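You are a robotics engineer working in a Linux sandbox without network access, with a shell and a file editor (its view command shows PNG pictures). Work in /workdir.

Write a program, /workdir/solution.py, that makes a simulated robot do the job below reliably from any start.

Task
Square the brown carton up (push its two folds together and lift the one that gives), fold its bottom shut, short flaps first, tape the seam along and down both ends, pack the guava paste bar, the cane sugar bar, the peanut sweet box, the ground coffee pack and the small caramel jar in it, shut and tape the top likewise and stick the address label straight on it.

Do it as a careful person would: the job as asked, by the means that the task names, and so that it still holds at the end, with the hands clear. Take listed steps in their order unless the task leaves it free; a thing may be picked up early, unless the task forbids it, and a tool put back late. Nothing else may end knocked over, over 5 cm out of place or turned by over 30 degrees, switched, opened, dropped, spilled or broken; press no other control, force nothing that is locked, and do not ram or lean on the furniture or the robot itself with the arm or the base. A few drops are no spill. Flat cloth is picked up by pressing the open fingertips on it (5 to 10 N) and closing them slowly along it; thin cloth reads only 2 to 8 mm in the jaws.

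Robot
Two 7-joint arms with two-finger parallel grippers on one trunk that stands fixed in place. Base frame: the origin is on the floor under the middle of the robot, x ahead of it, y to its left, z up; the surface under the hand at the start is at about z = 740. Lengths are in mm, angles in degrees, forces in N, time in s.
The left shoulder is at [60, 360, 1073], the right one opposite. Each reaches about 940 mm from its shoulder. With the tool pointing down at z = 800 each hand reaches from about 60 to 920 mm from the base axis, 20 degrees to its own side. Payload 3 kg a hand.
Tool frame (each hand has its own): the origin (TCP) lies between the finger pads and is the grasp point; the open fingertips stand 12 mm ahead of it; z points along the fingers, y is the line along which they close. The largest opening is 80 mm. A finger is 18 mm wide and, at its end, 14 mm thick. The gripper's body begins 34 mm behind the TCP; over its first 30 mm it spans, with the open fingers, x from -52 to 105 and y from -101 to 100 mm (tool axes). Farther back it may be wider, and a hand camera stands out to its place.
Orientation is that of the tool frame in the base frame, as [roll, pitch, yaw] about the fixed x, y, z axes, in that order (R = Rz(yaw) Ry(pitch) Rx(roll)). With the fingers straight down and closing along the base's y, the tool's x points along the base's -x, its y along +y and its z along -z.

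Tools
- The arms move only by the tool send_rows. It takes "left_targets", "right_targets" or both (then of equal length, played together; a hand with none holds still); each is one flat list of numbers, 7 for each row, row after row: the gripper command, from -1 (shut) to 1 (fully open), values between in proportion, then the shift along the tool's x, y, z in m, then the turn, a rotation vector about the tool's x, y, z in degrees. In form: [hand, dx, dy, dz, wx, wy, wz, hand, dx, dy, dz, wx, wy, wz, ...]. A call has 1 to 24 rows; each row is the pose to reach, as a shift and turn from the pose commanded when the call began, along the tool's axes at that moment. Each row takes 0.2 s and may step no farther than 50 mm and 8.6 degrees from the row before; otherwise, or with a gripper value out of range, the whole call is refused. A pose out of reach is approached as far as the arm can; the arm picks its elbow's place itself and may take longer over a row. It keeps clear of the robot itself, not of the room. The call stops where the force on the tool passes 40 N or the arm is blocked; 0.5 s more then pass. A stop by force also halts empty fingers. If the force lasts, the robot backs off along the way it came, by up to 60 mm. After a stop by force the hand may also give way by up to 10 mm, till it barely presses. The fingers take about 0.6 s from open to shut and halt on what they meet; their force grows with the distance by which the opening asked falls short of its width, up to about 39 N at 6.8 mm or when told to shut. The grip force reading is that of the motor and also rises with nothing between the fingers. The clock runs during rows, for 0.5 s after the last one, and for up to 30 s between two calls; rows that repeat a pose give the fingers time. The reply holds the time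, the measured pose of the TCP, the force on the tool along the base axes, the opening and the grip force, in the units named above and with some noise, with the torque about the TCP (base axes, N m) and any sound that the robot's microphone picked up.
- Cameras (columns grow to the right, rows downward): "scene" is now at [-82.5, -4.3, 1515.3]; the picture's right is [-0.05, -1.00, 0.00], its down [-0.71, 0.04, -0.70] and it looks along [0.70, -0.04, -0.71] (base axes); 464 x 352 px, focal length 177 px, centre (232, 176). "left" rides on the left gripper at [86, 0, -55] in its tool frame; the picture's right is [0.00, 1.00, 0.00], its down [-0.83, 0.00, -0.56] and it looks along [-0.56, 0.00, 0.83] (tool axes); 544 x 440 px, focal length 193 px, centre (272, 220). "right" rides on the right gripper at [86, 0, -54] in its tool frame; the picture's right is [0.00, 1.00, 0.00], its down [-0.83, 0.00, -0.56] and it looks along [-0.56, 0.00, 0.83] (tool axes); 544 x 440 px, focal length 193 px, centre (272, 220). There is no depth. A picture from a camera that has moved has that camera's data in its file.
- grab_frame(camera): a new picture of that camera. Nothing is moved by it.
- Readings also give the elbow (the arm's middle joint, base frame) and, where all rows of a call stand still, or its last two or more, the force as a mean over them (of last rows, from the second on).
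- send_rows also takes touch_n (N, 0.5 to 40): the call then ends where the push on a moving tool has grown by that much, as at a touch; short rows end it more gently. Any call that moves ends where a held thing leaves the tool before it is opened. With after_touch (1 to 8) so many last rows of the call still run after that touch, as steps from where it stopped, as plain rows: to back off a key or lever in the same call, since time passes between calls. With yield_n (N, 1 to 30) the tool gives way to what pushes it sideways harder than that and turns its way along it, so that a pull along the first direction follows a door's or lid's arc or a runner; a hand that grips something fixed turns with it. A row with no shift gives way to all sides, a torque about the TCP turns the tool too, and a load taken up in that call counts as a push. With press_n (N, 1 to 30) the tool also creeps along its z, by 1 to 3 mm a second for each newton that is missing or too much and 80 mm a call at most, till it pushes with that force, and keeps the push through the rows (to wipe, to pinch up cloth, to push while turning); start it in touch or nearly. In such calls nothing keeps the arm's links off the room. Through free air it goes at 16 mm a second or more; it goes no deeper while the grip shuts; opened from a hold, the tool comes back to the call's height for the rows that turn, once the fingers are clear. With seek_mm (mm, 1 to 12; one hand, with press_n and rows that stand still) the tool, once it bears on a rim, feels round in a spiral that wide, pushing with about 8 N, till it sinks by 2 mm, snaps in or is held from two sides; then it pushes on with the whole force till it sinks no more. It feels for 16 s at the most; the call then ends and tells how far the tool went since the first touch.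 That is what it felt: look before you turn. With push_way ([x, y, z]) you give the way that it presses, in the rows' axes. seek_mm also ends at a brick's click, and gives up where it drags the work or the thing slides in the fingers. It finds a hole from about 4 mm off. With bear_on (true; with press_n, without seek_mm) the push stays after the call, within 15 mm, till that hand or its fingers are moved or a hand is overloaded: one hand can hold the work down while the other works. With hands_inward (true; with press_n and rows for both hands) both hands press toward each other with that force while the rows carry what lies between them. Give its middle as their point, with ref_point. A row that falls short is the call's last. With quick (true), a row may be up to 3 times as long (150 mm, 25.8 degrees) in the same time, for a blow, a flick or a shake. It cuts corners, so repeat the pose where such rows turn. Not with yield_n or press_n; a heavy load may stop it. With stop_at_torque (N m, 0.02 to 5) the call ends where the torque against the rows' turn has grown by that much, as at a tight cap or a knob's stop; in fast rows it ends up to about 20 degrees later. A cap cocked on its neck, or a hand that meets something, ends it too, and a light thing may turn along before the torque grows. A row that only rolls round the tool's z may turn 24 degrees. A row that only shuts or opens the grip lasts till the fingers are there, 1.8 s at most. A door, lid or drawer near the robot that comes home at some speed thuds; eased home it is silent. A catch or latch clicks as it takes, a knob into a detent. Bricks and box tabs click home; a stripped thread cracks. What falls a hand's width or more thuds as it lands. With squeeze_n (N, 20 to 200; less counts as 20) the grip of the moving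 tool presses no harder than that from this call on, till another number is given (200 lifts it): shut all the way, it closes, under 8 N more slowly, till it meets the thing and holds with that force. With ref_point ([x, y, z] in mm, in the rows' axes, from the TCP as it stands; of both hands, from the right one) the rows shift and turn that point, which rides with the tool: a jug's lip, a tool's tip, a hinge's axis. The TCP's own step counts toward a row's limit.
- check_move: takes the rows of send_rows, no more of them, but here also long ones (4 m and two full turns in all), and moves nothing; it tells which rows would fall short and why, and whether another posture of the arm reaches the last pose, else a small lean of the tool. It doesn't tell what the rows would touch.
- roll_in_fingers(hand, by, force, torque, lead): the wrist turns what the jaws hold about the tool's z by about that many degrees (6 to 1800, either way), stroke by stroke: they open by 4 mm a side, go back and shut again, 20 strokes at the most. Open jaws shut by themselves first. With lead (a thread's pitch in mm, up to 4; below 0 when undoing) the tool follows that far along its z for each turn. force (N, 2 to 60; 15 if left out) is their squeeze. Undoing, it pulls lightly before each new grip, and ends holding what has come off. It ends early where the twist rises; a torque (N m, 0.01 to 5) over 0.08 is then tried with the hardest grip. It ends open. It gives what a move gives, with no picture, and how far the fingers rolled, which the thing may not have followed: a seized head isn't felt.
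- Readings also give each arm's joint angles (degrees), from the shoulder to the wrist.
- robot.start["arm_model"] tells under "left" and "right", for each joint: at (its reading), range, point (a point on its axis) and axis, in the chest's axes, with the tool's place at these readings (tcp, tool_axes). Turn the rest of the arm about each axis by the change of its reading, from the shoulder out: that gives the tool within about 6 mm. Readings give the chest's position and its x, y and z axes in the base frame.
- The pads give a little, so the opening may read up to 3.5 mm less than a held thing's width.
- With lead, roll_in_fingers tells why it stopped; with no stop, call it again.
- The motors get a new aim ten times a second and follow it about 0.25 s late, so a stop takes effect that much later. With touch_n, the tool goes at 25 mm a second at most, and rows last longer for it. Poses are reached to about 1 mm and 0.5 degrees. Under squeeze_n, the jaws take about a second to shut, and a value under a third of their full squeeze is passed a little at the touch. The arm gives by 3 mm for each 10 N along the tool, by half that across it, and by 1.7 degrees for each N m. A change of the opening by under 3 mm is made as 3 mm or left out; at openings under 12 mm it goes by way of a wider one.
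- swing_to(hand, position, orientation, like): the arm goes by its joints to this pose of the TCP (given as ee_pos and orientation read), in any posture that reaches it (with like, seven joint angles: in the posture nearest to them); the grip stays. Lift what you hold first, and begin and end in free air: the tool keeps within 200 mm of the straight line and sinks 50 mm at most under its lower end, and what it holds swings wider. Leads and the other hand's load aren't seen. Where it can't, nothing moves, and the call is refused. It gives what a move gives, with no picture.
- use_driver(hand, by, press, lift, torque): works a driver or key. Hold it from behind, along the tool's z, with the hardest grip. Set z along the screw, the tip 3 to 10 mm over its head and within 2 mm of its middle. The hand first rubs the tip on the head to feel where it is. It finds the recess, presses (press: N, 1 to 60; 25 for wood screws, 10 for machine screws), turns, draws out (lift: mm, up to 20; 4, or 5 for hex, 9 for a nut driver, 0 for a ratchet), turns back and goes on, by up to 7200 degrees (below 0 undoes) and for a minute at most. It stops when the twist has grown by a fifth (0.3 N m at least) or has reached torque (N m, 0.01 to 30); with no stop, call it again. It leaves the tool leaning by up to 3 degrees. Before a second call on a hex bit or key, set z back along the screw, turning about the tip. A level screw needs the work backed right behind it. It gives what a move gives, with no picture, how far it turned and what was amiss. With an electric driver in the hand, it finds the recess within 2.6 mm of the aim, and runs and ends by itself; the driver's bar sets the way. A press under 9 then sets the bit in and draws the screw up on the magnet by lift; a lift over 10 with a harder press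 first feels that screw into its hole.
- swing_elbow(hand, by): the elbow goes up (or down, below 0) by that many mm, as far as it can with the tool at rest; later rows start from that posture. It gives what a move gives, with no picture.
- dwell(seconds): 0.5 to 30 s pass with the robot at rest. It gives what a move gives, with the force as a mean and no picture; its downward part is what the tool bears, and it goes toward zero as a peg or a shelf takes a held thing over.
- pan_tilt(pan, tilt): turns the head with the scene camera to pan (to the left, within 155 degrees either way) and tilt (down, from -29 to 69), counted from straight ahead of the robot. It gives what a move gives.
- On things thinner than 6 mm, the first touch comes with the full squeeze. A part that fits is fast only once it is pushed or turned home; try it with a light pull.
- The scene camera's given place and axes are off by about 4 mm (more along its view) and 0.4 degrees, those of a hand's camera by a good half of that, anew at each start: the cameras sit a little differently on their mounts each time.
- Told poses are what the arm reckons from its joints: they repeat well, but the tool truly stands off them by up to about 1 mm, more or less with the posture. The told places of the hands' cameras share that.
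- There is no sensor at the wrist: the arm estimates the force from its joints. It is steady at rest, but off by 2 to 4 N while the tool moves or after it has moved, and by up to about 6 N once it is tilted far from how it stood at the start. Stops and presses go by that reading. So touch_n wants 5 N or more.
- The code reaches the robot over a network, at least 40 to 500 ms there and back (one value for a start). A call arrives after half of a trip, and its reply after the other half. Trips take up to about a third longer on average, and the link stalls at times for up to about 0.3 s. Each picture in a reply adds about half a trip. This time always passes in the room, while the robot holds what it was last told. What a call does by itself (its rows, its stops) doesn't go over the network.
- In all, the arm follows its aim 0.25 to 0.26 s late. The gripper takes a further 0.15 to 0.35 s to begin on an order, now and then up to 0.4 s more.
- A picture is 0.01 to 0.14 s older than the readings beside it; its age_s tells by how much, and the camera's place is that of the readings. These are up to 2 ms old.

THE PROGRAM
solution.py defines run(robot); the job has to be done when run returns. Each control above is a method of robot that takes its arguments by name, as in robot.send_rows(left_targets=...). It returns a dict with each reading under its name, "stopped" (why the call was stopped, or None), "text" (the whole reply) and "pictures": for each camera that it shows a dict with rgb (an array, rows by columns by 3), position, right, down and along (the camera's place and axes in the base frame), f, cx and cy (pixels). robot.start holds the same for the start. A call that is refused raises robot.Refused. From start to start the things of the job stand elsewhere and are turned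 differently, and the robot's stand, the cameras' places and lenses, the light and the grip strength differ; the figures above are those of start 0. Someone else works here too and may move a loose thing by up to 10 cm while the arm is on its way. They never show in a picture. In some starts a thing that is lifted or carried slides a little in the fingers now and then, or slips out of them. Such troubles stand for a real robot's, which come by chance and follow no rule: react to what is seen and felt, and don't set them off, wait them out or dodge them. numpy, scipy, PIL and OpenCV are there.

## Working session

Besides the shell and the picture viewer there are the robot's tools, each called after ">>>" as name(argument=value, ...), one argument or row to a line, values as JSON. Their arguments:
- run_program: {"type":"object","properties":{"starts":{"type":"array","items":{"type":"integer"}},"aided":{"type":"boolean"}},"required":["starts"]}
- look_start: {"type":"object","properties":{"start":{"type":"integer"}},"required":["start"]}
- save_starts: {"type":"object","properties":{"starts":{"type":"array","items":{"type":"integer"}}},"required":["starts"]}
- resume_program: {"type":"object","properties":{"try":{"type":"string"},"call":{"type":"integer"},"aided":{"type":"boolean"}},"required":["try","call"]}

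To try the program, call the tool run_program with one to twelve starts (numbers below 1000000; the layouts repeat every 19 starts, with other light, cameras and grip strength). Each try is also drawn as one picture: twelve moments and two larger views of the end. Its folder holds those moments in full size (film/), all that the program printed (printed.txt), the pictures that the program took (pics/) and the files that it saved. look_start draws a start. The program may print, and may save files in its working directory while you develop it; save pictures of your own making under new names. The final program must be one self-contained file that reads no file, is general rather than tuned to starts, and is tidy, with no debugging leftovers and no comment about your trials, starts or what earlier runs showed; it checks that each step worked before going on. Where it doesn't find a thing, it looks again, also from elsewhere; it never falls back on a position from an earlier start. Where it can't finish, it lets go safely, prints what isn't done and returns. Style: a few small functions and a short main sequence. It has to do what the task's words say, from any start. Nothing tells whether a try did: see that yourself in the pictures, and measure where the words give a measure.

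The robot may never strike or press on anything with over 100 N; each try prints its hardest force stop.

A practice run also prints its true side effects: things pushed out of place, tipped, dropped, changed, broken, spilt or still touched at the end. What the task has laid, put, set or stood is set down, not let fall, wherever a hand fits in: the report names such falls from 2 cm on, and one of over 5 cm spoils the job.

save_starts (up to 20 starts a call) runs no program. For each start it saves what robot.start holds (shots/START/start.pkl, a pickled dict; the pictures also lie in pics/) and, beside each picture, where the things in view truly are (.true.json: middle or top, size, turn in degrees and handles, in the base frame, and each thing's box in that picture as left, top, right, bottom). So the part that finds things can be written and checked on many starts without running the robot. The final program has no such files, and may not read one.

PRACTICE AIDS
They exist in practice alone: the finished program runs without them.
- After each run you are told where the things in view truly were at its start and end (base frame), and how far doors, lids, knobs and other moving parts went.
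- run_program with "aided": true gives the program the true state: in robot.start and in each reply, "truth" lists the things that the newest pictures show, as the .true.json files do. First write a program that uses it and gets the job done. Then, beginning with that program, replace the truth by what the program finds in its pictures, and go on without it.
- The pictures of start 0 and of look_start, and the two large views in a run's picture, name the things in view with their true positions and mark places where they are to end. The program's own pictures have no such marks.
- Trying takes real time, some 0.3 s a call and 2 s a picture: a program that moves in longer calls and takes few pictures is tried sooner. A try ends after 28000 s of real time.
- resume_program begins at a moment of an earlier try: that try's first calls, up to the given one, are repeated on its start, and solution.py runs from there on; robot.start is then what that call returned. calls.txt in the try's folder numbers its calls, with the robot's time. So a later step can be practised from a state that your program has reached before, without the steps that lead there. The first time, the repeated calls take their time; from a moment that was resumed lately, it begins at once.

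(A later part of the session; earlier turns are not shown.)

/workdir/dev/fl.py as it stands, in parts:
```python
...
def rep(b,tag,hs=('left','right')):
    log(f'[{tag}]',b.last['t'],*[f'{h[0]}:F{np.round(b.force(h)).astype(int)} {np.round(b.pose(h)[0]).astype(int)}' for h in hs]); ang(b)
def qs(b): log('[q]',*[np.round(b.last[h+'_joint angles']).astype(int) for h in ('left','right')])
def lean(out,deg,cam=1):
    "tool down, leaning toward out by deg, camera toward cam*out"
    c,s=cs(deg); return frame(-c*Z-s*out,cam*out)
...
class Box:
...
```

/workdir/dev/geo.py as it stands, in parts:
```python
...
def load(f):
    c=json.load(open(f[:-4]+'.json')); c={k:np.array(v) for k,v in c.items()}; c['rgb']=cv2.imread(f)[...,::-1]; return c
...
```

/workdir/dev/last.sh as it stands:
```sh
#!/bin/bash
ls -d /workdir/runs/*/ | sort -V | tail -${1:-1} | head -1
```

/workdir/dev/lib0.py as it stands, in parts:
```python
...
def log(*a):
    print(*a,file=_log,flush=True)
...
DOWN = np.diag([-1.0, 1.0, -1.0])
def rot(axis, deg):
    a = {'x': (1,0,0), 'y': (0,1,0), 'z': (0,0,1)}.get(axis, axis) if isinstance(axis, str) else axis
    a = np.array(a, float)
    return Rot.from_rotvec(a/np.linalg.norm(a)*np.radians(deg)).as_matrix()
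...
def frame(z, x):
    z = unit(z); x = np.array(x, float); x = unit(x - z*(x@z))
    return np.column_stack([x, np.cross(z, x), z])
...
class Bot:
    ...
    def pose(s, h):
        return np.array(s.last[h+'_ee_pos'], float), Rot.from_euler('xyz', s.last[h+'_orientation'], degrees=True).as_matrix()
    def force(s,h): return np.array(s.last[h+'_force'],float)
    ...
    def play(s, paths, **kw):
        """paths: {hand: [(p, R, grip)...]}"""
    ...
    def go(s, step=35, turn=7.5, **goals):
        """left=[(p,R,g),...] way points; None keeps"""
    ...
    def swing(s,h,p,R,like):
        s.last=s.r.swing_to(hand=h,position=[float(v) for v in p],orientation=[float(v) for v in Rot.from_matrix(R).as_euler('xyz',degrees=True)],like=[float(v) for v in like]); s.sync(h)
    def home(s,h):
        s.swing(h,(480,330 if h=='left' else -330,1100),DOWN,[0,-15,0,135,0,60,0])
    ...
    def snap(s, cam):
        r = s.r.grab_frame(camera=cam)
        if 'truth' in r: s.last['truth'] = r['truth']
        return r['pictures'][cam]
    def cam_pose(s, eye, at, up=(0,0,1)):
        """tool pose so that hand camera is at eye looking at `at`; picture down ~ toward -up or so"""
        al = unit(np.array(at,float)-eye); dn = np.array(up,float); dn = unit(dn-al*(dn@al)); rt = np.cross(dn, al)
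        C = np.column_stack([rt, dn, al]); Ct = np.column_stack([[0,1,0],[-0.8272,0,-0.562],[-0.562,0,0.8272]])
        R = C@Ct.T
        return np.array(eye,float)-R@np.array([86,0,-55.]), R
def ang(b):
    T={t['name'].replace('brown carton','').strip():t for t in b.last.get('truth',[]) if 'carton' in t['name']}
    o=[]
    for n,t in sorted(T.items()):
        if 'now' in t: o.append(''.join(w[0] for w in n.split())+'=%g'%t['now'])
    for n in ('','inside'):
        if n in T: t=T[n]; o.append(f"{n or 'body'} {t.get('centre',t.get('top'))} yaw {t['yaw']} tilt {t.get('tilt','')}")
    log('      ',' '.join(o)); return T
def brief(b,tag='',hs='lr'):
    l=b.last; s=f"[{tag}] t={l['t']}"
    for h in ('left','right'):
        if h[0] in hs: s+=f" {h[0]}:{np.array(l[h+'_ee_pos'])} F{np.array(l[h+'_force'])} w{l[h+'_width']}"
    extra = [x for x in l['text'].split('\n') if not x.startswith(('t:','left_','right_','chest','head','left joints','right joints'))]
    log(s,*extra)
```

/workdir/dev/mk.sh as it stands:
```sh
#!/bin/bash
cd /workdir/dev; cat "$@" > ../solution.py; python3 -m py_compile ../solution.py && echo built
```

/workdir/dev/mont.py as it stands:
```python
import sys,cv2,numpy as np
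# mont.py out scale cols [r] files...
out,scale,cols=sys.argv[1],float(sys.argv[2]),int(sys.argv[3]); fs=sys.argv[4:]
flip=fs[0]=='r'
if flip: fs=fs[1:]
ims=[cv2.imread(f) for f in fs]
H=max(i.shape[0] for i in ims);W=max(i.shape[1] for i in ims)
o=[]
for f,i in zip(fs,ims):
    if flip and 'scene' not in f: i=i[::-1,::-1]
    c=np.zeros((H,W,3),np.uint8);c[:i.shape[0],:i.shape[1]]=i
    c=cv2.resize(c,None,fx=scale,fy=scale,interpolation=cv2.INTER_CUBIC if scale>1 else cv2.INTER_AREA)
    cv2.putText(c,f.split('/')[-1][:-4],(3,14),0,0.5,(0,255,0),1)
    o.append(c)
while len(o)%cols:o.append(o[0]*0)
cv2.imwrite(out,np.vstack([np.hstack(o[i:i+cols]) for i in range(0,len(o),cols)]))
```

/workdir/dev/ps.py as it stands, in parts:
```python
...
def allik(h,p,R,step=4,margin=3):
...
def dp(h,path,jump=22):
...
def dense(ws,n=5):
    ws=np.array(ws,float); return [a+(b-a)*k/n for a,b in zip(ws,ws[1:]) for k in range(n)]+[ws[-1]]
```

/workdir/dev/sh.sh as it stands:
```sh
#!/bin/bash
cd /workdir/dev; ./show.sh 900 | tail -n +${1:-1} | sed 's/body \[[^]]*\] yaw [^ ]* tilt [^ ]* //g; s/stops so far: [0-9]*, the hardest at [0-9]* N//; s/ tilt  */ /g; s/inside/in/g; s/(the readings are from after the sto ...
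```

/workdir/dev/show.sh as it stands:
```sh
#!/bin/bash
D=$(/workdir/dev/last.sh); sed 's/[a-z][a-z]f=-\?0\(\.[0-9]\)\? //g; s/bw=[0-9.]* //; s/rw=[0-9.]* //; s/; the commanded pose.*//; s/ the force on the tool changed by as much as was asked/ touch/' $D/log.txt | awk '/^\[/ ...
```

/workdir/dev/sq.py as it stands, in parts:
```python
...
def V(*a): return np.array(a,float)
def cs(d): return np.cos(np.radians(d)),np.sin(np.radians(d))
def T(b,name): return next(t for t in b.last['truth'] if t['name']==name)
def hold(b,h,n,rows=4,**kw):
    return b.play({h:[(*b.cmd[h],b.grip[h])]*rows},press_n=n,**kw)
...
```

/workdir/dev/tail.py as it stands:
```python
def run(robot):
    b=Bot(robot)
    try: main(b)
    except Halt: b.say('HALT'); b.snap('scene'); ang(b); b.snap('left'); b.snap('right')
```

```bash
cd /workdir/dev; cat > tp.py <<'E'
GA=36; ROLLER=V(GA-236,-31,0)
def gunpose(B,u,z,g):
    c,s=cs(g); R=frame(B.w,s*B.u+c*Z)
    return (B(u,0,z)-R@ROLLER,R,-1)
def pick_gun(b,h,yaw):
    R=rot('z',yaw)@DOWN; p=V(*h)-GA*R[:,0]
    b.go(right=[(p+(0,0,260),R,0),(p+(0,0,50),)]); 
    b.go(right=(p+(0,0,10),),step=8); brief(b,'gun','r'); b.go(right=(p,),step=4); brief(b,'gun','r'); b.snap('right')
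    b.go(right=(None,R,-1)); b.play({'right':[(*b.cmd['right'],-1)]*4})
    b.go(right=(p+(0,0,30),),step=8); b.go(right=(p+(0,0,300),)); brief(b,'gun','r'); b.snap('right')
def look(b,eye,at,up=(0,0,-1),h='left'):
    p,R=b.cam_pose(V(*eye),at,up); b.go(**{h:(p,R)}); b.snap(h)
def rl(b,B,tag):
    p,R=b.pose('right'); log(f'[{tag}]',b.last['t'],'roller',B.R.T@(p+R@ROLLER-B.c),'F',B.R.T@b.force('right'),'T',np.round(B.R.T@b.last['right_wrist_torque'],2),'L',B.R.T@b.force('left'),b.last['right_width'],[x for x in b.last['text'].split('\n') if 'ound' in x or 'hear' in x]); ang(b)
def roll(b,B,ws,tag,step=8,**kw):
    b.go(right=[gunpose(B,*w) for w in ws],step=step,**kw); rl(b,B,tag)
def proll(b,B,ws,n,way,tag,step=8):
    "rows relative: keeps the offset that press_n has built up"
    w0=gunpose(B,*ws[0]); d=b.cmd['right'][0]-w0[0]; d=way*(d@way)
    b.go(right=[(gunpose(B,*w)[0]+d,)+gunpose(B,*w)[1:] for w in ws],step=step,press_n=n,push_way=list(b.cmd['right'][1].T@way)); rl(b,B,tag)
E
cat > e8.py <<'E'
def main(b):
    B=Box((624.5,-26,927),-16)
    b.go(right=(B(0,-250,200),RR),left=(B(0,220,200),)); b.home('right'); b.home('left')
    pick_gun(b,(631,-337,769),0)
    b.swing('right',(760,-330,1120),gunpose(B,145,-55,25)[1],[-61,47,65,97,57,59,88]); qs(b); b.snap('right')
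    Rh=lean(-B.u,10)
    b.go(left=[(B(-70,120,170),Rh,1),(B(-70,0,120),),(B(-70,0,75),)]); b.go(left=(B(-70,0,19),),step=8); rep(b,'h1')
    hold(b,'left',24,10,bear_on=True,push_way=list(Rh.T@-Z)); rep(b,'hold'); qs(b)
    p,R,_=gunpose(B,170,-55,25)
    b.go(right=[(p-150*B.w+40*Z,R),(p,R),gunpose(B,150,-55,25)]); rep(b,'near wall'); qs(b); b.snap('scene')
    b.go(right=gunpose(B,125,-55,25),touch_n=5,step=3); rl(b,B,'touch')
    b.snap('right')
E
./mk.sh lib0.py sq.py fl.py tp.py e8.py tail.py
```

```text
built
```

>>> resume_program(
  try="runs/037_start17",
  call=65,
  aided=true,
)

```text
start 17: the program ran to its end; ended at 195 s after 21 calls; force stops 0; side effects: sweets carton back bottom is still touched; sweets carton front bottom is still touched; yard tape gun is still touched; picture: runs/042_start17/film.png
truly, at the start (base frame, mm): guava paste bar middle [888.0, 256.0, 756.0], turned 135.0 degrees; brown carton inside top [665.0, 75.0, 828.0], turned -90.0 degrees; cane sugar bar middle [648.0, 271.0, 754.0], turned -12.0 degrees; peanut sweet box middle [821.0, 438.0, 757.0], turned -116.0 degrees; ground coffee pack middle [712.0, 410.0, 759.0], turned -14.0 degrees; small caramel jar middle [658.0, 490.0, 770.0], turned -168.0 degrees; address label middle [695.0, -485.0, 815.0], turned -90.0 degrees; brown carton back wall middle [710.0, -95.0, 752.0], turned to 178.0 degrees (shut 90.0, open 0.0); brown carton back bottom flap middle [616.0, -95.0, 752.0], turned to 0.0 degrees (shut 90.0, open 0.0); brown carton back top flap middle [804.0, -95.0, 752.0], turned to 0.0 degrees (shut 90.0, open 0.0); brown carton left bottom flap middle [620.0, 110.0, 749.0], turned to 0.0 degrees (shut 90.0, open 0.0); red tape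 gun middle [724.0, -316.0, 769.0], turned 2.0 degrees; brown carton front bottom flap middle [616.0, 75.0, 742.0], turned to 0.0 degrees (shut 90.0, open 0.0); brown carton left wall middle [710.0, 110.0, 749.0], turned to 2.0 degrees (shut 90.0, open 0.0); brown carton front top flap middle [804.0, 75.0, 742.0], turned to 0.0 degrees (shut 90.0, open 0.0)
truly, at the end (base frame, mm): brown carton middle [650.0, 57.0, 876.0], turned 164.0 degrees; guava paste bar middle [888.0, 256.0, 756.0], turned 135.0 degrees; cane sugar bar middle [648.0, 271.0, 754.0], turned -12.0 degrees; peanut sweet box middle [821.0, 438.0, 757.0], turned -116.0 degrees; ground coffee pack middle [712.0, 410.0, 759.0], turned -14.0 degrees; small caramel jar middle [658.0, 490.0, 770.0], turned -168.0 degrees; address label middle [695.0, -485.0, 815.0], turned -90.0 degrees; brown carton right bottom flap middle [548.0, -6.0, 923.0], turned to 90.0 degrees (shut 90.0, open 0.0); brown carton back bottom flap middle [609.0, -67.0, 927.0], turned to 90.3 degrees (shut 90.0, open 0.0); red tape gun middle [862.0, -54.0, 995.0], turned 106.0 degrees; brown carton right wall middle [506.0, 7.0, 876.0], turned to 87.8 degrees (shut 90.0, open 0.0); brown carton front bottom flap middle [639.0, 15.0, 927.0], turned to 90.3 degrees (shut 90.0, open 0.0); brown carton back wall middle [597.0, -108.0, 876.0], turned to 92.2 degrees (shut 90.0, open 0.0); brown carton right top flap middle [506.0, 8.0, 786.0], turned to -0.0 degrees (shut 90.0, open 0.0); brown carton back top flap middle [597.0, -107.0, 783.0], turned to 1.3 degrees (shut 90.0, open 0.0); brown carton front top flap middle [650.0, 57.0, 783.0], turned to 0.4 degrees (shut 90.0, open 0.0)
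truly, parts that move: brown carton back wall turns from 90 (shut) to 0 (open) degrees: 178 at the start, 92.1 to 178 on the way, 92.2 at the end; brown carton back bottom flap turns from 90 (shut) to 0 (open) degrees: 0 at the start, 0 to 90.3 on the way, 90.3 at the end; brown carton back top flap turns from 90 (shut) to 0 (open) degrees: 0 at the start, 0 to 1.3 on the way, 1.3 at the end; brown carton left bottom flap turns from 90 (shut) to 0 (open) degrees: 0 at the start, 0 to 90 on the way, 90 at the end; brown carton front bottom flap turns from 90 (shut) to 0 (open) degrees: 0 at the start, 0 to 90.3 on the way, 90.3 at the end; brown carton left wall turns from 90 (shut) to 0 (open) degrees: 2 at the start, 2 to 87.9 on the way, 87.9 at the end; brown carton front top flap turns from 90 (shut) to 0 (open) degrees: 0 at the start, 0 to 1.1 on the way, 0.4 at the end; brown carton right bottom flap turns from 90 (shut) to 0 (open) degrees: 88.8 at the start, 88.8 to 90 on the way, 90 at the end
```

```bash
cd /workdir/dev; ./sh.sh; R=$(./last.sh); tail -3 $R/calls.txt; python3 mont.py /tmp/m.png 0.9 3 $R/pics/*.png
```

```text
[gun] t=166.9 r:[ 667.4 -336.8 779.7] F[-0.3 0.6 4.8] w40.2
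[gun] t=168.2 r:[ 668.7 -337.7 777. ] F[-3.8 1.5 15.3] w40.2
[gun] t=175.5 r:[ 665.8 -337.6 1068.5] F[ 0.9 2.6 -5.6] w21.9
[q] [ 3 -23 1 138 1 65 4] [-60 47 63 96 58 62 88]
[h1] 186.4 l:F[ 2 0 12] [558 -6 951] r:F[-1 -1 -5] [ 760 -330 1120] | bbf=79.4 fbf=79.6 lbf=89.5 rbf=89.5 in [627.0, -26.0, 921.0] yaw 164.0 
[hold] 189.2 l:F[-1 2 24] [558 -7 942] r:F[-1 -1 -5] [ 760 -330 1120] | bbf=90.3 fbf=90.3 lbf=90 rbf=90 in [627.0, -26.0, 921.0] yaw 164.0 
[q] [ 21 18 16 119 -15 35 32] [-60 47 63 96 58 62 88]
[near wall] 192.0 l:F[-3 2 24] [558 -7 942] r:F[ 0 0 -4] [ 878 -98 1041] | bbf=90.3 fbf=90.3 lbf=90 rbf=90 in [627.0, -26.0, 921.0] yaw 164.0 
[q] [ 21 18 16 119 -15 35 31] [-19 69 55 61 54 48 91]
[touch] 194.9 roller [124.8 -0.2 -55.2] F [ 0.5 0. -3.6] T [-0.3 -0.2 0.2] L [-1.1 0.9 23.7] 21.9 [] | bbf=90.3 btf=1.3 fbf=90.3 rbf=90 body [650.0, 57.0, 876.0] yaw 164.0 90
84 192.3 s grab_frame
85 194.9 s send_rows
86 195.2 s grab_frame
```

View /tmp/m.png

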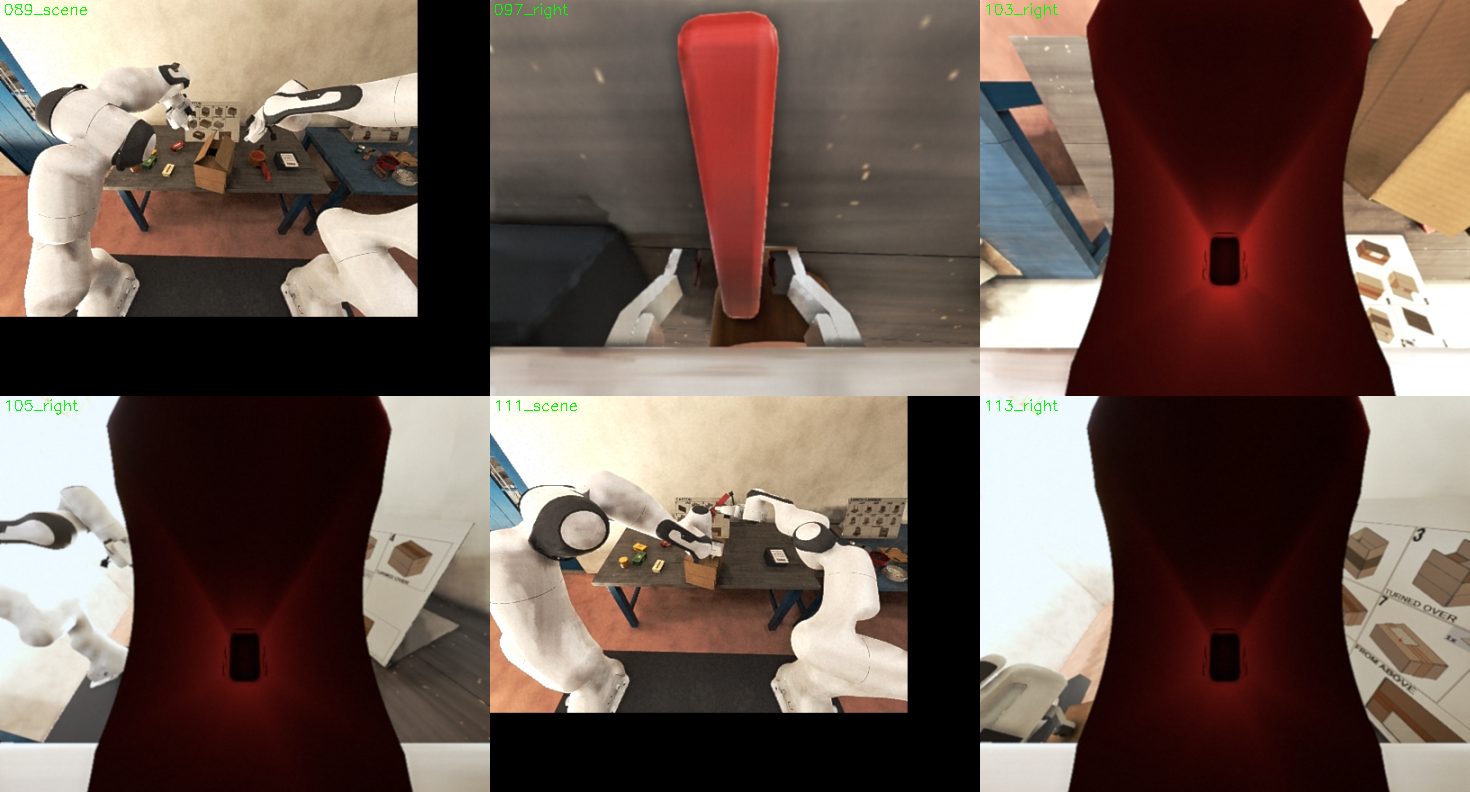

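```bash
cd /workdir; cat > /tmp/c.py <<'E'
import json,numpy as np,glob
for s in range(19):
    T={}
    for f in glob.glob(f'shots/{s}/pics/*.true.json'):
        d=json.load(open(f))
        for t in (d if isinstance(d,list) else d['things']): T[t['name']]=t
    g=T.get('red tape gun'); l=T.get('address label')
    if not g or not l: print(s,'missing',bool(g),bool(l)); continue
    h=np.array(g['handles'][0][:2]); y=np.radians(g['yaw']-2); a=np.array([np.cos(y),np.sin(y)]); n=np.array([-a[1],a[0]])
    c=np.array(l['centre'][:2]); yl=np.radians(l['yaw']+90); e=np.array([np.cos(yl),np.sin(yl)]); f=np.array([-e[1],e[0]])
    P=np.array([c+e*i+f*j for i in np.linspace(-30,90,25) for j in np.linspace(-60,60,25)]+[c+e*-57+f*j for j in (-38,38)])
    A=(P-h)@a; L=(P-h)@n
    m=(A>10)&(A<75)
    print(s,'handle',h,'yaw',g['yaw']-2,'label',c,l['yaw'],'nearest l',np.round(L[m].max()) if m.any() else None, 'overall',np.round(L.max()))
E
python3 /tmp/c.py
```

```text
0 handle [ 631. -337.] yaw 0.0 label [ 695. -485.] -90.0 nearest l -88.0 overall -88.0
1 handle [ 708. -313.] yaw -7.0 label [ 728. -510.] -105.0 nearest l -130.0 overall -130.0
2 missing False True
3 handle [ 631. -387.] yaw 0.0 label [ 695. -535.] -90.0 nearest l -88.0 overall -88.0
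4 handle [ 631. -237.] yaw 0.0 label [ 695. -385.] -90.0 nearest l -88.0 overall -88.0
5 handle [ 671. -330.] yaw -11.0 label [ 665. -553.] -117.0 nearest l -154.0 overall -154.0
6 handle [ 646. -390.] yaw -2.0 label [ 674. -577.] -70.0 nearest l -106.0 overall -97.0
7 handle [ 656. -204.] yaw -10.0 label [ 705. -370.] -115.0 nearest l -89.0 overall -89.0
8 handle [ 711. -337.] yaw 0.0 label [ 880. -528.] -54.0 nearest l None overall -90.0
9 handle [ 631. -287.] yaw 0.0 label [ 695. -435.] -90.0 nearest l -88.0 overall -88.0
10 handle [ 631. -387.] yaw 0.0 label [ 695. -535.] -90.0 nearest l -88.0 overall -88.0
11 handle [ 649. -337.] yaw -3.0 label [ 737. -493.] -110.0 nearest l -98.0 overall -85.0
12 missing False True
13 handle [ 631. -287.] yaw 0.0 label [ 695. -435.] -90.0 nearest l -88.0 overall -88.0
14 handle [ 651. -455.] yaw 6.0 label [ 660. -624.] -85.0 nearest l -109.0 overall -109.0
15 handle [ 627. -242.] yaw 10.0 label [ 765. -436.] -51.0 nearest l -163.0 overall -119.0
16 missing False True
17 handle [ 631. -337.] yaw 0.0 label [ 695. -485.] -90.0 nearest l -88.0 overall -88.0
18 missing False True
```

```bash
cd /workdir/dev; python3 - <<'E'
s=open('tp.py').read()
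i=s.index('def look')
s='''GA=50; GQ=rot('y',-13)@DOWN; ROLLER=GQ.T@V(236-GA,-31,0)
def gunpose(B,u,z,g):
    c,s=cs(g); R=frame(-B.w,-s*B.u-c*Z)@GQ
    return (B(u,0,z)-R@ROLLER,R,-1)
def shut(b,h): b.play({h:[(*b.cmd[h],-1)]*5})
def pick_gun(b,h,yaw,shift=25):
    G=rot('z',yaw); R=G@DOWN; p=V(*h)+GA*G[:,0]
    if shift:
        b.go(right=[(p+(0,0,260),R,0),(p+(0,0,50),)]); b.go(right=(p+(0,0,16),),step=10); shut(b,'right')
        p=p+shift*G[:,1]; b.go(right=(p+(0,0,17),),step=8); b.go(right=(None,None,0)); b.snap('right')
    b.go(right=(p,G@GQ),step=6); brief(b,'gun','r'); b.snap('right'); shut(b,'right')
    b.go(right=(p+(0,0,30),),step=8); b.go(right=(p+(0,0,300),)); brief(b,'gun','r'); b.snap('right')
'''+s[i:]
open('tp.py','w').write(s)
E
cat ps.py | head -70; ./mk.sh lib0.py sq.py fl.py tp.py e8.py tail.py
```

```text
from kin import *
for f in ('sq.py','fl.py','tp.py'): exec(open(f).read())
def sp1(w,u,v):
    u=u-w*(w@u); v=v-w*(w@v); return np.arctan2(w@np.cross(u,v),u@v)
def sp2(w1,w2,u,v):
    c=w1@w2; a=(c*(w2@u)-w1@v)/(c*c-1); b=(c*(w1@v)-w2@u)/(c*c-1); n=np.cross(w1,w2)
    g=(u@u-a*a-b*b-2*a*b*c)/(n@n)
    if g<0: return []
    return [(sp1(w1,z,v),sp1(w2,u,z)) for z in (a*w1+b*w2+s*np.sqrt(g)*n for s in (1,-1))]
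def allik(h,p,R,step=4,margin=3):
    m=ARM[h]; A,P=m.A,m.P; lo,hi=np.degrees(m.rng.T); out=[]; Sh,W=P[1],P[5]
    Rg=R@m.R0.T; tg=p-Rg@m.tcp
    for q7 in np.arange(lo[6]+margin,hi[6]-margin,step):
        Q7=rv(A[6],-(np.radians(q7)-m.q0[6])); G=Rg@Q7; t=Rg@(P[6]-Q7@P[6])+tg
        d=np.linalg.norm(G@W+t-Sh); w=A[3]; u=W-P[3]; v=Sh-P[3]; dd=d*d-(w@(u-v))**2; u=u-w*(w@u); v=v-w*(w@v)
        c=(u@u+v@v-dd)/2/np.linalg.norm(u)/np.linalg.norm(v)
        if abs(c)>1: continue
        for d4 in (sp1(w,u,v)+s*np.arccos(c) for s in (1,-1)):
            q4=(np.degrees(d4+m.q0[3])+180)%360-180
            if not 28<q4<hi[3]-margin: continue
            R4=rv(w,d4); a=R4.T@(Sh-P[3])+P[3]-W; b=G.T@(Sh-t)-W; b*=np.linalg.norm(a)/np.linalg.norm(b)
            for d5,d6 in sp2(A[4],A[5],b,a):
                M=G@(R4@rv(A[4],d5)@rv(A[5],d6)).T
                for d1,d2 in sp2(A[0],A[1],A[2],M@A[2]):
                    N=(rv(A[0],d1)@rv(A[1],d2)).T@M; d3=sp1(A[2],A[1],N@A[1])
                    q=np.degrees(np.array([d1,d2,d3,d4,d5,d6,0])+m.q0); q[:6]=(q[:6]+180)%360-180; q[6]=q7
                    if (q>lo+margin).all() and (q<hi-margin).all() and abs(q[0])<100: out.append(q)
    return np.array(out)
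def dp(h,path,jump=22):
    "path of best least margin"
    lo,hi=np.degrees(ARM[h].rng.T); prev=None; hist=[]
    for i,(p,R) in enumerate(path):
        Q=allik(h,p,R)
        if not len(Q): return 'none at %d'%i
        m=np.minimum(Q-lo,hi-Q).min(1)
        if prev is None: sc=m; bp=None; cost=0*m
        else:
            D=np.abs(Q[:,None]-prev[None]).max(2); S_=np.where(D<jump,np.minimum(sc[None],m[:,None]),-99)
            bp=(S_-.01*(cost[None]+D**2/10)).argmax(1); k=np.arange(len(Q)); sc=S_[k,bp]; cost=cost[bp]+D[k,bp]**2/10
            if sc.max()<0: return 'break at %d'%i
        prev=Q; hist.append((Q,bp))
    j=(sc-.01*cost).argmax(); best=sc[j]; o=[]
    for Q,bp in hist[::-1]:
        o.append(Q[j]); j=bp[j] if bp is not None else 0
    return best,np.array(o[::-1])
def dense(ws,n=5):
    ws=np.array(ws,float); return [a+(b-a)*k/n for a,b in zip(ws,ws[1:]) for k in range(n)]+[ws[-1]]
built
```

>>> resume_program(
  try="runs/037_start17",
  call=65,
  aided=true,
)

```text
start 17: the program crashed; ended at 182 s after 16 calls; force stops 0; side effects: yard tape gun is still touched; picture: runs/043_start17/film.png
truly, at the start (base frame, mm): guava paste bar middle [888.0, 256.0, 756.0], turned 135.0 degrees; brown carton inside top [665.0, 75.0, 828.0], turned -90.0 degrees; cane sugar bar middle [648.0, 271.0, 754.0], turned -12.0 degrees; peanut sweet box middle [821.0, 438.0, 757.0], turned -116.0 degrees; ground coffee pack middle [712.0, 410.0, 759.0], turned -14.0 degrees; small caramel jar middle [658.0, 490.0, 770.0], turned -168.0 degrees; address label middle [695.0, -485.0, 815.0], turned -90.0 degrees; brown carton back wall middle [710.0, -95.0, 752.0], turned to 178.0 degrees (shut 90.0, open 0.0); brown carton back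 bottom flap middle [616.0, -95.0, 752.0], turned to 0.0 degrees (shut 90.0, open 0.0); brown carton back top flap middle [804.0, -95.0, 752.0], turned to 0.0 degrees (shut 90.0, open 0.0); brown carton left bottom flap middle [620.0, 110.0, 749.0], turned to 0.0 degrees (shut 90.0, open 0.0); red tape gun middle [724.0, -316.0, 769.0], turned 2.0 degrees; brown carton front bottom flap middle [616.0, 75.0, 742.0], turned to 0.0 degrees (shut 90.0, open 0.0); brown carton left wall middle [710.0, 110.0, 749.0], turned to 2.0 degrees (shut 90.0, open 0.0); brown carton front top flap middle [804.0, 75.0, 742.0], turned to 0.0 degrees (shut 90.0, open 0.0)
truly, at the end (base frame, mm): brown carton middle [651.0, 58.0, 876.0], turned 164.0 degrees; guava paste bar middle [888.0, 256.0, 756.0], turned 135.0 degrees; brown carton inside top [627.0, -26.0, 921.0], turned 164.0 degrees; cane sugar bar middle [648.0, 271.0, 754.0], turned -12.0 degrees; peanut sweet box middle [821.0, 438.0, 757.0], turned -116.0 degrees; ground coffee pack middle [712.0, 410.0, 759.0], turned -14.0 degrees; small caramel jar middle [658.0, 490.0, 770.0], turned -168.0 degrees; address label middle [695.0, -485.0, 815.0], turned -90.0 degrees; red tape gun middle [724.0, -295.0, 1065.0], turned 0.0 degrees; brown carton back bottom flap middle [606.0, -76.0, 955.0], turned to 49.9 degrees (shut 90.0, open 0.0); brown carton back wall middle [597.0, -107.0, 876.0], turned to 92.1 degrees (shut 90.0, open 0.0); brown carton left bottom flap middle [700.0, -45.0, 924.0], turned to 88.7 degrees (shut 90.0, open 0.0); brown carton left wall middle [741.0, -58.0, 876.0], turned to 87.9 degrees (shut 90.0, open 0.0); label feeder middle [721.0, -485.0, 777.0], turned -90.0 degrees; brown carton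 front bottom flap middle [643.0, 30.0, 959.0], turned to 42.3 degrees (shut 90.0, open 0.0); brown carton back top flap middle [597.0, -107.0, 783.0], turned to 0.6 degrees (shut 90.0, open 0.0)
truly, parts that move: brown carton back wall turns from 90 (shut) to 0 (open) degrees: 178 at the start, 92.1 to 178 on the way, 92.1 at the end; brown carton back bottom flap turns from 90 (shut) to 0 (open) degrees: 0 at the start, 0 to 49.9 on the way, 49.9 at the end; brown carton back top flap turns from 90 (shut) to 0 (open) degrees: 0 at the start, 0 to 0.6 on the way, 0.6 at the end; brown carton left bottom flap turns from 90 (shut) to 0 (open) degrees: 0 at the start, 0 to 88.7 on the way, 88.7 at the end; brown carton front bottom flap turns from 90 (shut) to 0 (open) degrees: 0 at the start, 0 to 42.3 on the way, 42.3 at the end; brown carton left wall turns from 90 (shut) to 0 (open) degrees: 2 at the start, 2 to 87.9 on the way, 87.9 at the end; brown carton front top flap turns from 90 (shut) to 0 (open) degrees: 0 at the start, 0 to 1.1 on the way, 1.1 at the end; brown carton right bottom flap turns from 90 (shut) to 0 (open) degrees: 88.8 at the start, 88.8 to 88.8 on the way, 88.8 at the end
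Traceback (most recent call last):
  File "solution.py", line 246, in run
    try: main(b)
         ~~~~^^^
  File "solution.py", line 236, in main
    b.swing('right',(760,-330,1120),gunpose(B,145,-55,25)[1],[-61,47,65,97,57,59,88]); qs(b); b.snap('right')
    ~~~~~~~^^^^^^^^^^^^^^^^^^^^^^^^^^^^^^^^^^^^^^^^^^^^^^^^^^^^^^^^^^^^^^^^^^^^^^^^^^
  File "solution.py", line 71, in swing
    s.last=s.r.swing_to(hand=h,position=[float(v) for v in p],orientation=[float(v) for v in Rot.from_matrix(R).as_euler('xyz',degrees=True)],like=[float(v) for v in like]); s.sync(h)
           ~~~~~~~~~~~~^^^^^^^^^^^^^^^^^^^^^^^^^^^^^^^^^^^^^^^^^^^^^^^^^^^^^^^^^^^^^^^^^^^^^^^^^^^^^^^^^^^^^^^^^^^^^^^^^^^^^^^^^^^^^^^^^^^^^^^^^^^^^^^^^^^^^^^^^^^^^^^^^^^^^
Refused: it found no way there; nothing moved
```

```bash
cd /workdir/dev; ./sh.sh; R=$(./last.sh); tail -3 $R/calls.txt; python3 mont.py /tmp/m.png 0.7 4 $R/pics/*.png; cat > /tmp/p1.py <<'E'
import sys; sys.path.insert(0,'/workdir/dev')
from ps import *
import ps
ws=[(135,-55,25),(135,0,25),(110,14,10),(0,14,0),(-110,14,-10),(-135,0,-50),(-135,-55,-65)]
for beta in (0,13):
  ps.GQ=rot('y',-beta)@DOWN; ps.ROLLER=ps.GQ.T@V(186,-31,0)
  for yaw in (-16,):
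    B=Box((624.5,-26,927),yaw)
    r=dp('right',[gunpose(B,*w)[:2] for w in dense(ws)])
    if isinstance(r,str): print(beta,yaw,r)
    else: print(beta,yaw,r[0]); print(r[1][::5].round())
  for p in [(760,-330,1120),(800,-300,1080),(820,-250,1080)]:
    Q=allik('right',V(*p),gunpose(B,145,-55,25)[1],8); print(p,len(Q)); print(Q[::3].round())
E
python3 /tmp/p1.py
```

```text
[gun] t=173.5 r:[ 680.8 -311.8 769.4] F[-0.3 2.9 -0.6] w40.0
[gun] t=180.8 r:[ 681.2 -312.7 1069. ] F[ 1.2 3. -5.5] w21.9
78 177.7 s send_rows
79 180.8 s send_rows
80 181.1 s grab_frame
0 -16 20.86037545935568
[[-22.  66.  55.  69.  58.  46.  86.]
 [ -5.  50.  21.  68.  87.  61.  86.]
 [-26.  44.  52.  88.  78.  46.  66.]
 [-51.  63.  92. 117.  68.  14.  46.]
 [-58.  57. 102. 131. 114.  13.  -2.]
 [-74.  27. 117. 151. 141.  44. -46.]
 [-46.  42.  85. 153. 142.  47. -86.]]
(760, -330, 1120) 9
[[ -2.  30. -15.  94.  96.  94.  82.]
 [-63.  51.  68.  97.  53.  59.  90.]
 [ 40.  73. -86.  99. 158. 131. 106.]]
(800, -300, 1080) 8
[[  2.  39. -18.  86. 102.  93.  82.]
 [-54.  59.  65.  88.  49.  56.  90.]
 [-60.  80.  84.  91.  17.  45. 106.]]
(820, -250, 1080) 6
[[ 30.  54. -54.  84. 129. 105.  90.]
 [-51.  71.  76.  86.  33.  45.  98.]]
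13 -16 none at 27
(760, -330, 1120) 7
[[ 30.  48. -65.  89. 113. 115.  90.]
 [-57.  45.  61.  91.  45.  65.  98.]
 [-66.  67.  83.  93.  14.  55. 114.]]
(800, -300, 1080) 7
[[ 24.  51. -54.  80. 112. 108.  90.]
 [-47.  52.  56.  82.  43.  63.  98.]
 [-57.  73.  80.  84.  10.  54. 114.]]
(820, -250, 1080) 7
[[ 11.  44. -26.  75.  96.  91.  90.]
 [-38.  52.  51.  78.  47.  61.  98.]
 [-49.  72.  78.  80.  12.  51. 114.]]
```

View /tmp/m.png

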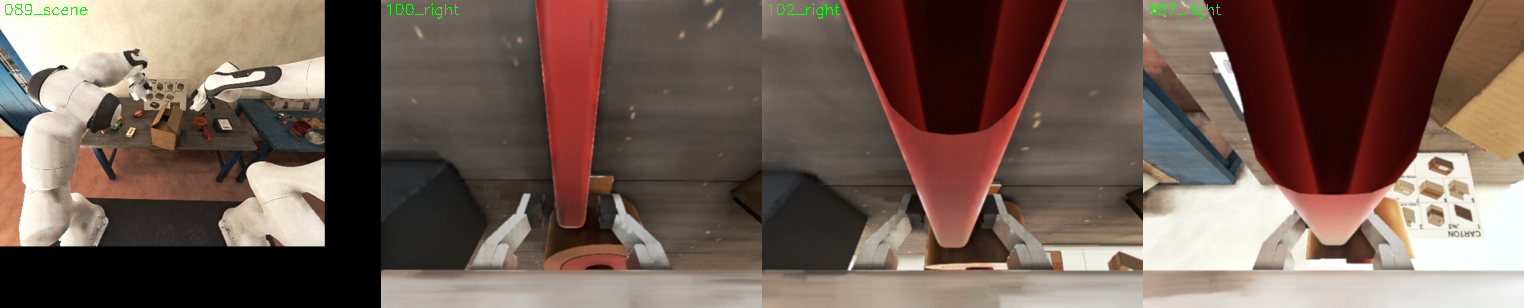

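```bash
cd /workdir/dev; sed -i "s/GQ=rot('y',-13)/GQ=rot('y',-18)/" tp.py; cat > e8.py <<'E'
def main(b):
    B=Box((624.5,-26,927),-16)
    R=gunpose(B,145,-55,25)[1]
    b.go(right=((800,-300,1080),R)); qs(b); b.snap('right')
    Rh=lean(-B.u,10)
    b.go(left=[(B(-70,120,170),Rh,1),(B(-70,0,120),),(B(-70,0,75),)]); b.go(left=(B(-70,0,19),),step=8); rep(b,'h1')
    hold(b,'left',24,10,bear_on=True,push_way=list(Rh.T@-Z)); rep(b,'hold'); qs(b)
    p,R,_=gunpose(B,165,-55,25)
    b.go(right=[(p-150*B.w+40*Z,R),(p,R),gunpose(B,150,-55,25)]); rep(b,'near wall'); qs(b); b.snap('scene')
    b.go(right=gunpose(B,125,-55,25),touch_n=5,step=3); rl(b,B,'touch'); log(T(b,'red tape gun'))
    b.snap('right')
E
./mk.sh lib0.py sq.py fl.py tp.py e8.py tail.py
```

```text
built
```

>>> resume_program(
  try="runs/043_start17",
  call=80,
  aided=true,
)

```text
start 17: the program ran to its end; ended at 201 s after 9 calls; force stops 0; side effects: sweets carton back bottom is still touched; sweets carton front bottom is still touched; yard tape gun is still touched; picture: runs/044_start17/film.png
truly, at the start (base frame, mm): guava paste bar middle [888.0, 256.0, 756.0], turned 135.0 degrees; brown carton inside top [665.0, 75.0, 828.0], turned -90.0 degrees; cane sugar bar middle [648.0, 271.0, 754.0], turned -12.0 degrees; peanut sweet box middle [821.0, 438.0, 757.0], turned -116.0 degrees; ground coffee pack middle [712.0, 410.0, 759.0], turned -14.0 degrees; small caramel jar middle [658.0, 490.0, 770.0], turned -168.0 degrees; address label middle [695.0, -485.0, 815.0], turned -90.0 degrees; brown carton back wall middle [710.0, -95.0, 752.0], turned to 178.0 degrees (shut 90.0, open 0.0); brown carton back bottom flap middle [616.0, -95.0, 752.0], turned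 to 0.0 degrees (shut 90.0, open 0.0); brown carton back top flap middle [804.0, -95.0, 752.0], turned to 0.0 degrees (shut 90.0, open 0.0); brown carton left bottom flap middle [620.0, 110.0, 749.0], turned to 0.0 degrees (shut 90.0, open 0.0); red tape gun middle [724.0, -316.0, 769.0], turned 2.0 degrees; brown carton front bottom flap middle [616.0, 75.0, 742.0], turned to 0.0 degrees (shut 90.0, open 0.0); brown carton left wall middle [710.0, 110.0, 749.0], turned to 2.0 degrees (shut 90.0, open 0.0); brown carton front top flap middle [804.0, 75.0, 742.0], turned to 0.0 degrees (shut 90.0, open 0.0)
truly, at the end (base frame, mm): brown carton middle [650.0, 58.0, 876.0], turned 164.0 degrees; guava paste bar middle [888.0, 256.0, 756.0], turned 135.0 degrees; brown carton inside top [627.0, -26.0, 921.0], turned 164.0 degrees; cane sugar bar middle [648.0, 271.0, 754.0], turned -12.0 degrees; peanut sweet box middle [821.0, 438.0, 757.0], turned -116.0 degrees; ground coffee pack middle [712.0, 410.0, 759.0], turned -14.0 degrees; small caramel jar middle [658.0, 490.0, 770.0], turned -168.0 degrees; address label middle [695.0, -485.0, 815.0], turned -90.0 degrees; brown carton right bottom flap middle [548.0, -5.0, 923.0], turned to 90.0 degrees (shut 90.0, open 0.0); red tape gun middle [849.0, -91.0, 982.0], turned 164.0 degrees; brown carton back bottom flap middle [609.0, -66.0, 927.0], turned to 90.3 degrees (shut 90.0, open 0.0); brown carton right wall middle [507.0, 8.0, 876.0], turned to 87.8 degrees (shut 90.0, open 0.0); brown carton front bottom flap middle [639.0, 16.0, 927.0], turned to 90.3 degrees (shut 90.0, open 0.0); brown carton back wall middle [597.0, -108.0, 876.0], turned to 92.2 degrees (shut 90.0, open 0.0); brown carton right top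 flap middle [507.0, 8.0, 786.0], turned to -0.0 degrees (shut 90.0, open 0.0); brown carton left wall middle [741.0, -58.0, 876.0], turned to 87.8 degrees (shut 90.0, open 0.0)
truly, parts that move: brown carton back wall turns from 90 (shut) to 0 (open) degrees: 178 at the start, 92.1 to 178 on the way, 92.2 at the end; brown carton back bottom flap turns from 90 (shut) to 0 (open) degrees: 0 at the start, 0 to 90.3 on the way, 90.3 at the end; brown carton back top flap turns from 90 (shut) to 0 (open) degrees: 0 at the start, 0 to 1 on the way, 1 at the end; brown carton left bottom flap turns from 90 (shut) to 0 (open) degrees: 0 at the start, 0 to 90 on the way, 90 at the end; brown carton front bottom flap turns from 90 (shut) to 0 (open) degrees: 0 at the start, 0 to 90.3 on the way, 90.3 at the end; brown carton left wall turns from 90 (shut) to 0 (open) degrees: 2 at the start, 2 to 87.9 on the way, 87.8 at the end; brown carton front top flap turns from 90 (shut) to 0 (open) degrees: 0 at the start, 0 to 1.1 on the way, 0.7 at the end; brown carton right bottom flap turns from 90 (shut) to 0 (open) degrees: 88.8 at the start, 88.8 to 90 on the way, 90 at the end
```

```bash
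cd /workdir/dev; ./sh.sh; R=$(./last.sh); tail -3 $R/calls.txt
```

```text
[q] [ 3 -23 1 138 1 65 4] [-14 39 5 77 72 83 91]
[h1] 192.3 l:F[ 1 1 12] [558 -8 951] r:F[-1 0 -4] [ 800 -299 1080] | bbf=79.7 fbf=80.7 lbf=89.5 rbf=89.5 in [627.0, -25.0, 921.0] yaw 164.0 
[hold] 195.0 l:F[ 0 2 24] [558 -8 942] r:F[-1 0 -4] [ 800 -299 1080] | bbf=90.3 fbf=90.3 lbf=90 rbf=90 in [627.0, -26.0, 921.0] yaw 164.0 
[q] [ 21 18 16 119 -15 35 32] [-14 40 5 76 71 83 91]
[near wall] 197.7 l:F[-3 3 24] [558 -8 942] r:F[ 0 0 -4] [ 870 -96 1027] | bbf=90.3 fbf=90.3 lbf=90 rbf=90 in [627.0, -26.0, 921.0] yaw 164.0 
[q] [ 21 18 16 118 -15 35 32] [ 2 61 10 49 71 68 102]
[touch] 200.5 roller [130.5 -1.6 -55.9] F [ 3.9 -0.5 -4.7] T [ 0.3 -0.9 0.1] L [-4.5 2.5 24.5] 22.4 [] | bbf=90.3 btf=1 fbf=90.3 body [650.0, 58.0, 876.0] yaw 164.0 90
{'name': 'red tape gun', 'centre': [849.0, -91.0, 982.0], 'size': [307.0, 125.0, 58.0], 'yaw': 164.0, 'tilt': 90, 'foot_top_z': [816.0, 1148.0], 'handles': [[867.0, -97.0, 1075.0]]}
87 198.0 s grab_frame
88 200.5 s send_rows
89 200.7 s grab_frame
```

```bash
cd /workdir/dev; cat > e9.py <<'E'
def main(b):
    B=Box((624.5,-26,927),-16); Rh=b.cmd['left'][1]
    hold(b,'left',24,6,bear_on=True,push_way=list(Rh.T@-Z)); rl(b,B,'hold')
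    roll(b,B,[(122,-56,25)]*5,'press')
    roll(b,B,[(122,-30,25)],'up')
    roll(b,B,[(122,-8,25)],'up')
    roll(b,B,[(123,2,22),(120,9,18),(110,11,15)],'corner',4)
    proll(b,B,[(110,11,15)]*8,12,-Z,'top')
    proll(b,B,[(110,11,15),(85,11,10)],12,-Z,'top',4)
    proll(b,B,[(85,11,10),(50,11,5)],15,-Z,'top',4); qs(b)
    b.go(left=(B(-70,0,40),),step=4); rl(b,B,'left up')
    b.go(left=[(B(-70,0,90),),(B(-70,140,130),)]); rl(b,B,'left off')
    look(b,B(150,170,110),B(100,0,0))
    b.snap('scene')
E
./mk.sh lib0.py sq.py fl.py tp.py e9.py tail.py
```

```text
built
```

>>> resume_program(
  try="runs/044_start17",
  call=89,
  aided=true,
)

```text
start 17: the program ran to its end; ended at 229 s after 14 calls; force stops 0; side effects: sweets carton left bottom is still touched; sweets carton back bottom is still touched; yard tape gun is still touched; picture: runs/045_start17/film.png
truly, at the start (base frame, mm): guava paste bar middle [888.0, 256.0, 756.0], turned 135.0 degrees; brown carton inside top [665.0, 75.0, 828.0], turned -90.0 degrees; cane sugar bar middle [648.0, 271.0, 754.0], turned -12.0 degrees; peanut sweet box middle [821.0, 438.0, 757.0], turned -116.0 degrees; ground coffee pack middle [712.0, 410.0, 759.0], turned -14.0 degrees; small caramel jar middle [658.0, 490.0, 770.0], turned -168.0 degrees; address label middle [695.0, -485.0, 815.0], turned -90.0 degrees; brown carton back wall middle [710.0, -95.0, 752.0], turned to 178.0 degrees (shut 90.0, open 0.0); brown carton back bottom flap middle [616.0, -95.0, 752.0], turned to 0.0 degrees (shut 90.0, open 0.0); brown carton back top flap middle [804.0, -95.0, 752.0], turned to 0.0 degrees (shut 90.0, open 0.0); brown carton left bottom flap middle [620.0, 110.0, 749.0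], turned to 0.0 degrees (shut 90.0, open 0.0); red tape gun middle [724.0, -316.0, 769.0], turned 2.0 degrees; brown carton front bottom flap middle [616.0, 75.0, 742.0], turned to 0.0 degrees (shut 90.0, open 0.0); brown carton left wall middle [710.0, 110.0, 749.0], turned to 2.0 degrees (shut 90.0, open 0.0); brown carton front top flap middle [804.0, 75.0, 742.0], turned to 0.0 degrees (shut 90.0, open 0.0)
truly, at the end (base frame, mm): brown carton middle [247.0, 133.0, 100.0], turned 21.0 degrees; guava paste bar middle [888.0, 256.0, 756.0], turned 135.0 degrees; cane sugar bar middle [648.0, 271.0, 754.0], turned -12.0 degrees; address label middle [695.0, -485.0, 815.0], turned -90.0 degrees; red tape gun middle [726.0, -59.0, 951.0], turned -158.0 degrees; leaflet middle [1069.0, 0.0, 873.0], turned -90.0 degrees
truly, parts that move: brown carton back wall turns from 90 (shut) to 0 (open) degrees: 178 at the start, 92 to 178 on the way, 92 at the end; brown carton back bottom flap turns from 90 (shut) to 0 (open) degrees: 0 at the start, 0 to 90.3 on the way, 89.9 at the end; brown carton back top flap turns from 90 (shut) to 0 (open) degrees: 0 at the start, 0 to 0.6 on the way, 0.6 at the end; brown carton left bottom flap turns from 90 (shut) to 0 (open) degrees: 0 at the start, 0 to 90 on the way, 89.7 at the end; brown carton front bottom flap turns from 90 (shut) to 0 (open) degrees: 0 at the start, 0 to 90.3 on the way, 89.9 at the end; brown carton left wall turns from 90 (shut) to 0 (open) degrees: 2 at the start, 2 to 88 on the way, 88 at the end; brown carton front top flap turns from 90 (shut) to 0 (open) degrees: 0 at the start, 0 to 0 on the way, 0 at the end; brown carton right bottom flap turns from 90 (shut) to 0 (open) degrees: 88.8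 at the start, 88.8 to 90 on the way, 89.7 at the end
```

```bash
cd /workdir/dev; ./sh.sh; R=$(./last.sh); tail -3 $R/calls.txt;  python3 mont.py /tmp/m.png 1.3 2 $R/pics/*left.png $(ls $R/film/*.png | tail -1)
```

```text
[hold] 202.8 roller [130.4 -1.3 -55.9] F [ 3.7 -0.7 -4.7] T [ 0.3 -0.9 0.1] L [-4.4 2.4 24. ] 22.4 [] | bbf=90.3 fbf=90.3 lbf=90 rbf=90 in [627.0, -26.0, 921.0] yaw 164.0 
[press] 204.6 roller [122.4 -0.1 -55.5] F [ 4.1 -0.6 -3. ] T [-0.2 -1. 0.1] L [-4.4 1.9 24. ] 23.5 [] | bbf=90.3 fbf=90.3 lbf=90 rbf=90 in [627.0, -26.0, 921.0] yaw 164.0 
[up] 206.2 roller [121.2 -0.3 -29.7] F [ 4.3 0.7 -3.4] T [-0. -0.8 0.1] L [-3.8 1.4 23.5] 23.8 ['heard: rip'] | bbf=90.3 fbf=90.3 lbf=90 rbf=90 in [627.0, -26.0, 921.0] yaw 164.0 
[up] 207.5 roller [121.5 -0.6 -7.4] F [ 2.9 0. -4.5] T [-0. -0.8 -0.1] L [-4.3 1.6 24.1] 23.8 [] | bbf=90.3 fbf=90.3 lbf=90 rbf=90 in [627.0, -26.0, 921.0] yaw 164.0 
[corner] 211.3 roller [112. 0.8 13.5] F [ 5.1 1. -1.2] T [ 0.2 -0.9 0. ] L [-3.4 1.5 23. ] 24.3 ['heard: rip, rip'] | bbf=90.3 fbf=90.3 lbf=90 rbf=90 in [627.0, -26.0, 921.0] yaw 164.0 
[top] 213.6 roller [111.1 -0.5 -4. ] F [ 3.5 0.3 -3.6] T [-0.1 -1. 0.2] L [-3.6 1.5 23.3] 24.8 ['heard: rip'] | bbf=90.3 fbf=90.3 lbf=90 rbf=90 in [627.0, -26.0, 921.0] yaw 164.0 
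[top] 216.9 roller [ 85.8 -0.5 -55.1] F [ 3.9 -0.1 -3.9] T [ 0. -1.1 0.2] L [-4.2 1.1 24. ] 28.1 ['heard: rip'] | bbf=90.3 fbf=90.3 lbf=90 rbf=90 in [627.0, -26.0, 921.0] yaw 164.0 
[top] 220.4 roller [ 63.8 0.4 -93.5] F [15.3 -0.9 8.8] T [ 0.4 -2. -0.3] L [-4.1 1.5 23.4] 37.0 ['heard: snap'] | bbf=90.3 fbf=90.3 lbf=90 lw=87.8 rbf=90 in [627.0, -26.0, 921.0] yaw 164.0 
[q] [ 21 18 16 118 -15 35 32] [ 2 28 15 102 92 50 55]
[left up] 223.0 roller [ 44.1 0.7 -98.8] F [-0.1 1.4 -4.9] T [ 0. -0.2 0.1] L [0.8 0.3 0.1] 21.9 [] | bbf=89.9 fbf=89.9 lbf=89.7 ltf=1.5 lw=88 rbf=89.7 in [466.0, 11.0, 913.0] yaw 155.0 
[left off] 225.1 roller [ 44.1 0.6 -98.8] F [-0.5 0.8 -4.4] T [-0.1 -0.1 0.1] L [-1.3 1. 1.8] 21.9 ['heard: thud'] | in [259.0, 48.0, 55.0] yaw 21.0 
!! ['left hand OOR: row 10 (row 10: the arm is stretched; short by 4.0 mm and 1.0 degrees)'] {'left': array([710.1, 78.4, 992.2])}
[HALT] t=228.2 stop=None
 l [710.1, 78.4, 992.2] [-152.7, -50.3, -171.2] F [-0.8, 0.3, -1.6] T [-0.06, -0.09, 0.02] w 79.9 0.1 q [5, 71, 19, 26, 30, 114, 44] err [0. 0. 0.]
 r [717.0, -52.4, 1009.4] [-159.8, -71.0, 55.0] F [-1.9, 0.1, -3.1] T [-0.14, -0.28, -0.13] w 21.9 24.2 q [3, 29, 15, 103, 90, 52, 59] err [-7.4 5. -5.7]
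 ['left hand OOR: row 10 (row 10: the arm is stretched; short by 4.0 mm and 1.0 degrees)'] | in [259.0, 48.0, 55.0] yaw 21.0 
101 228.4 s grab_frame
102 228.8 s grab_frame
103 229.2 s grab_frame
```

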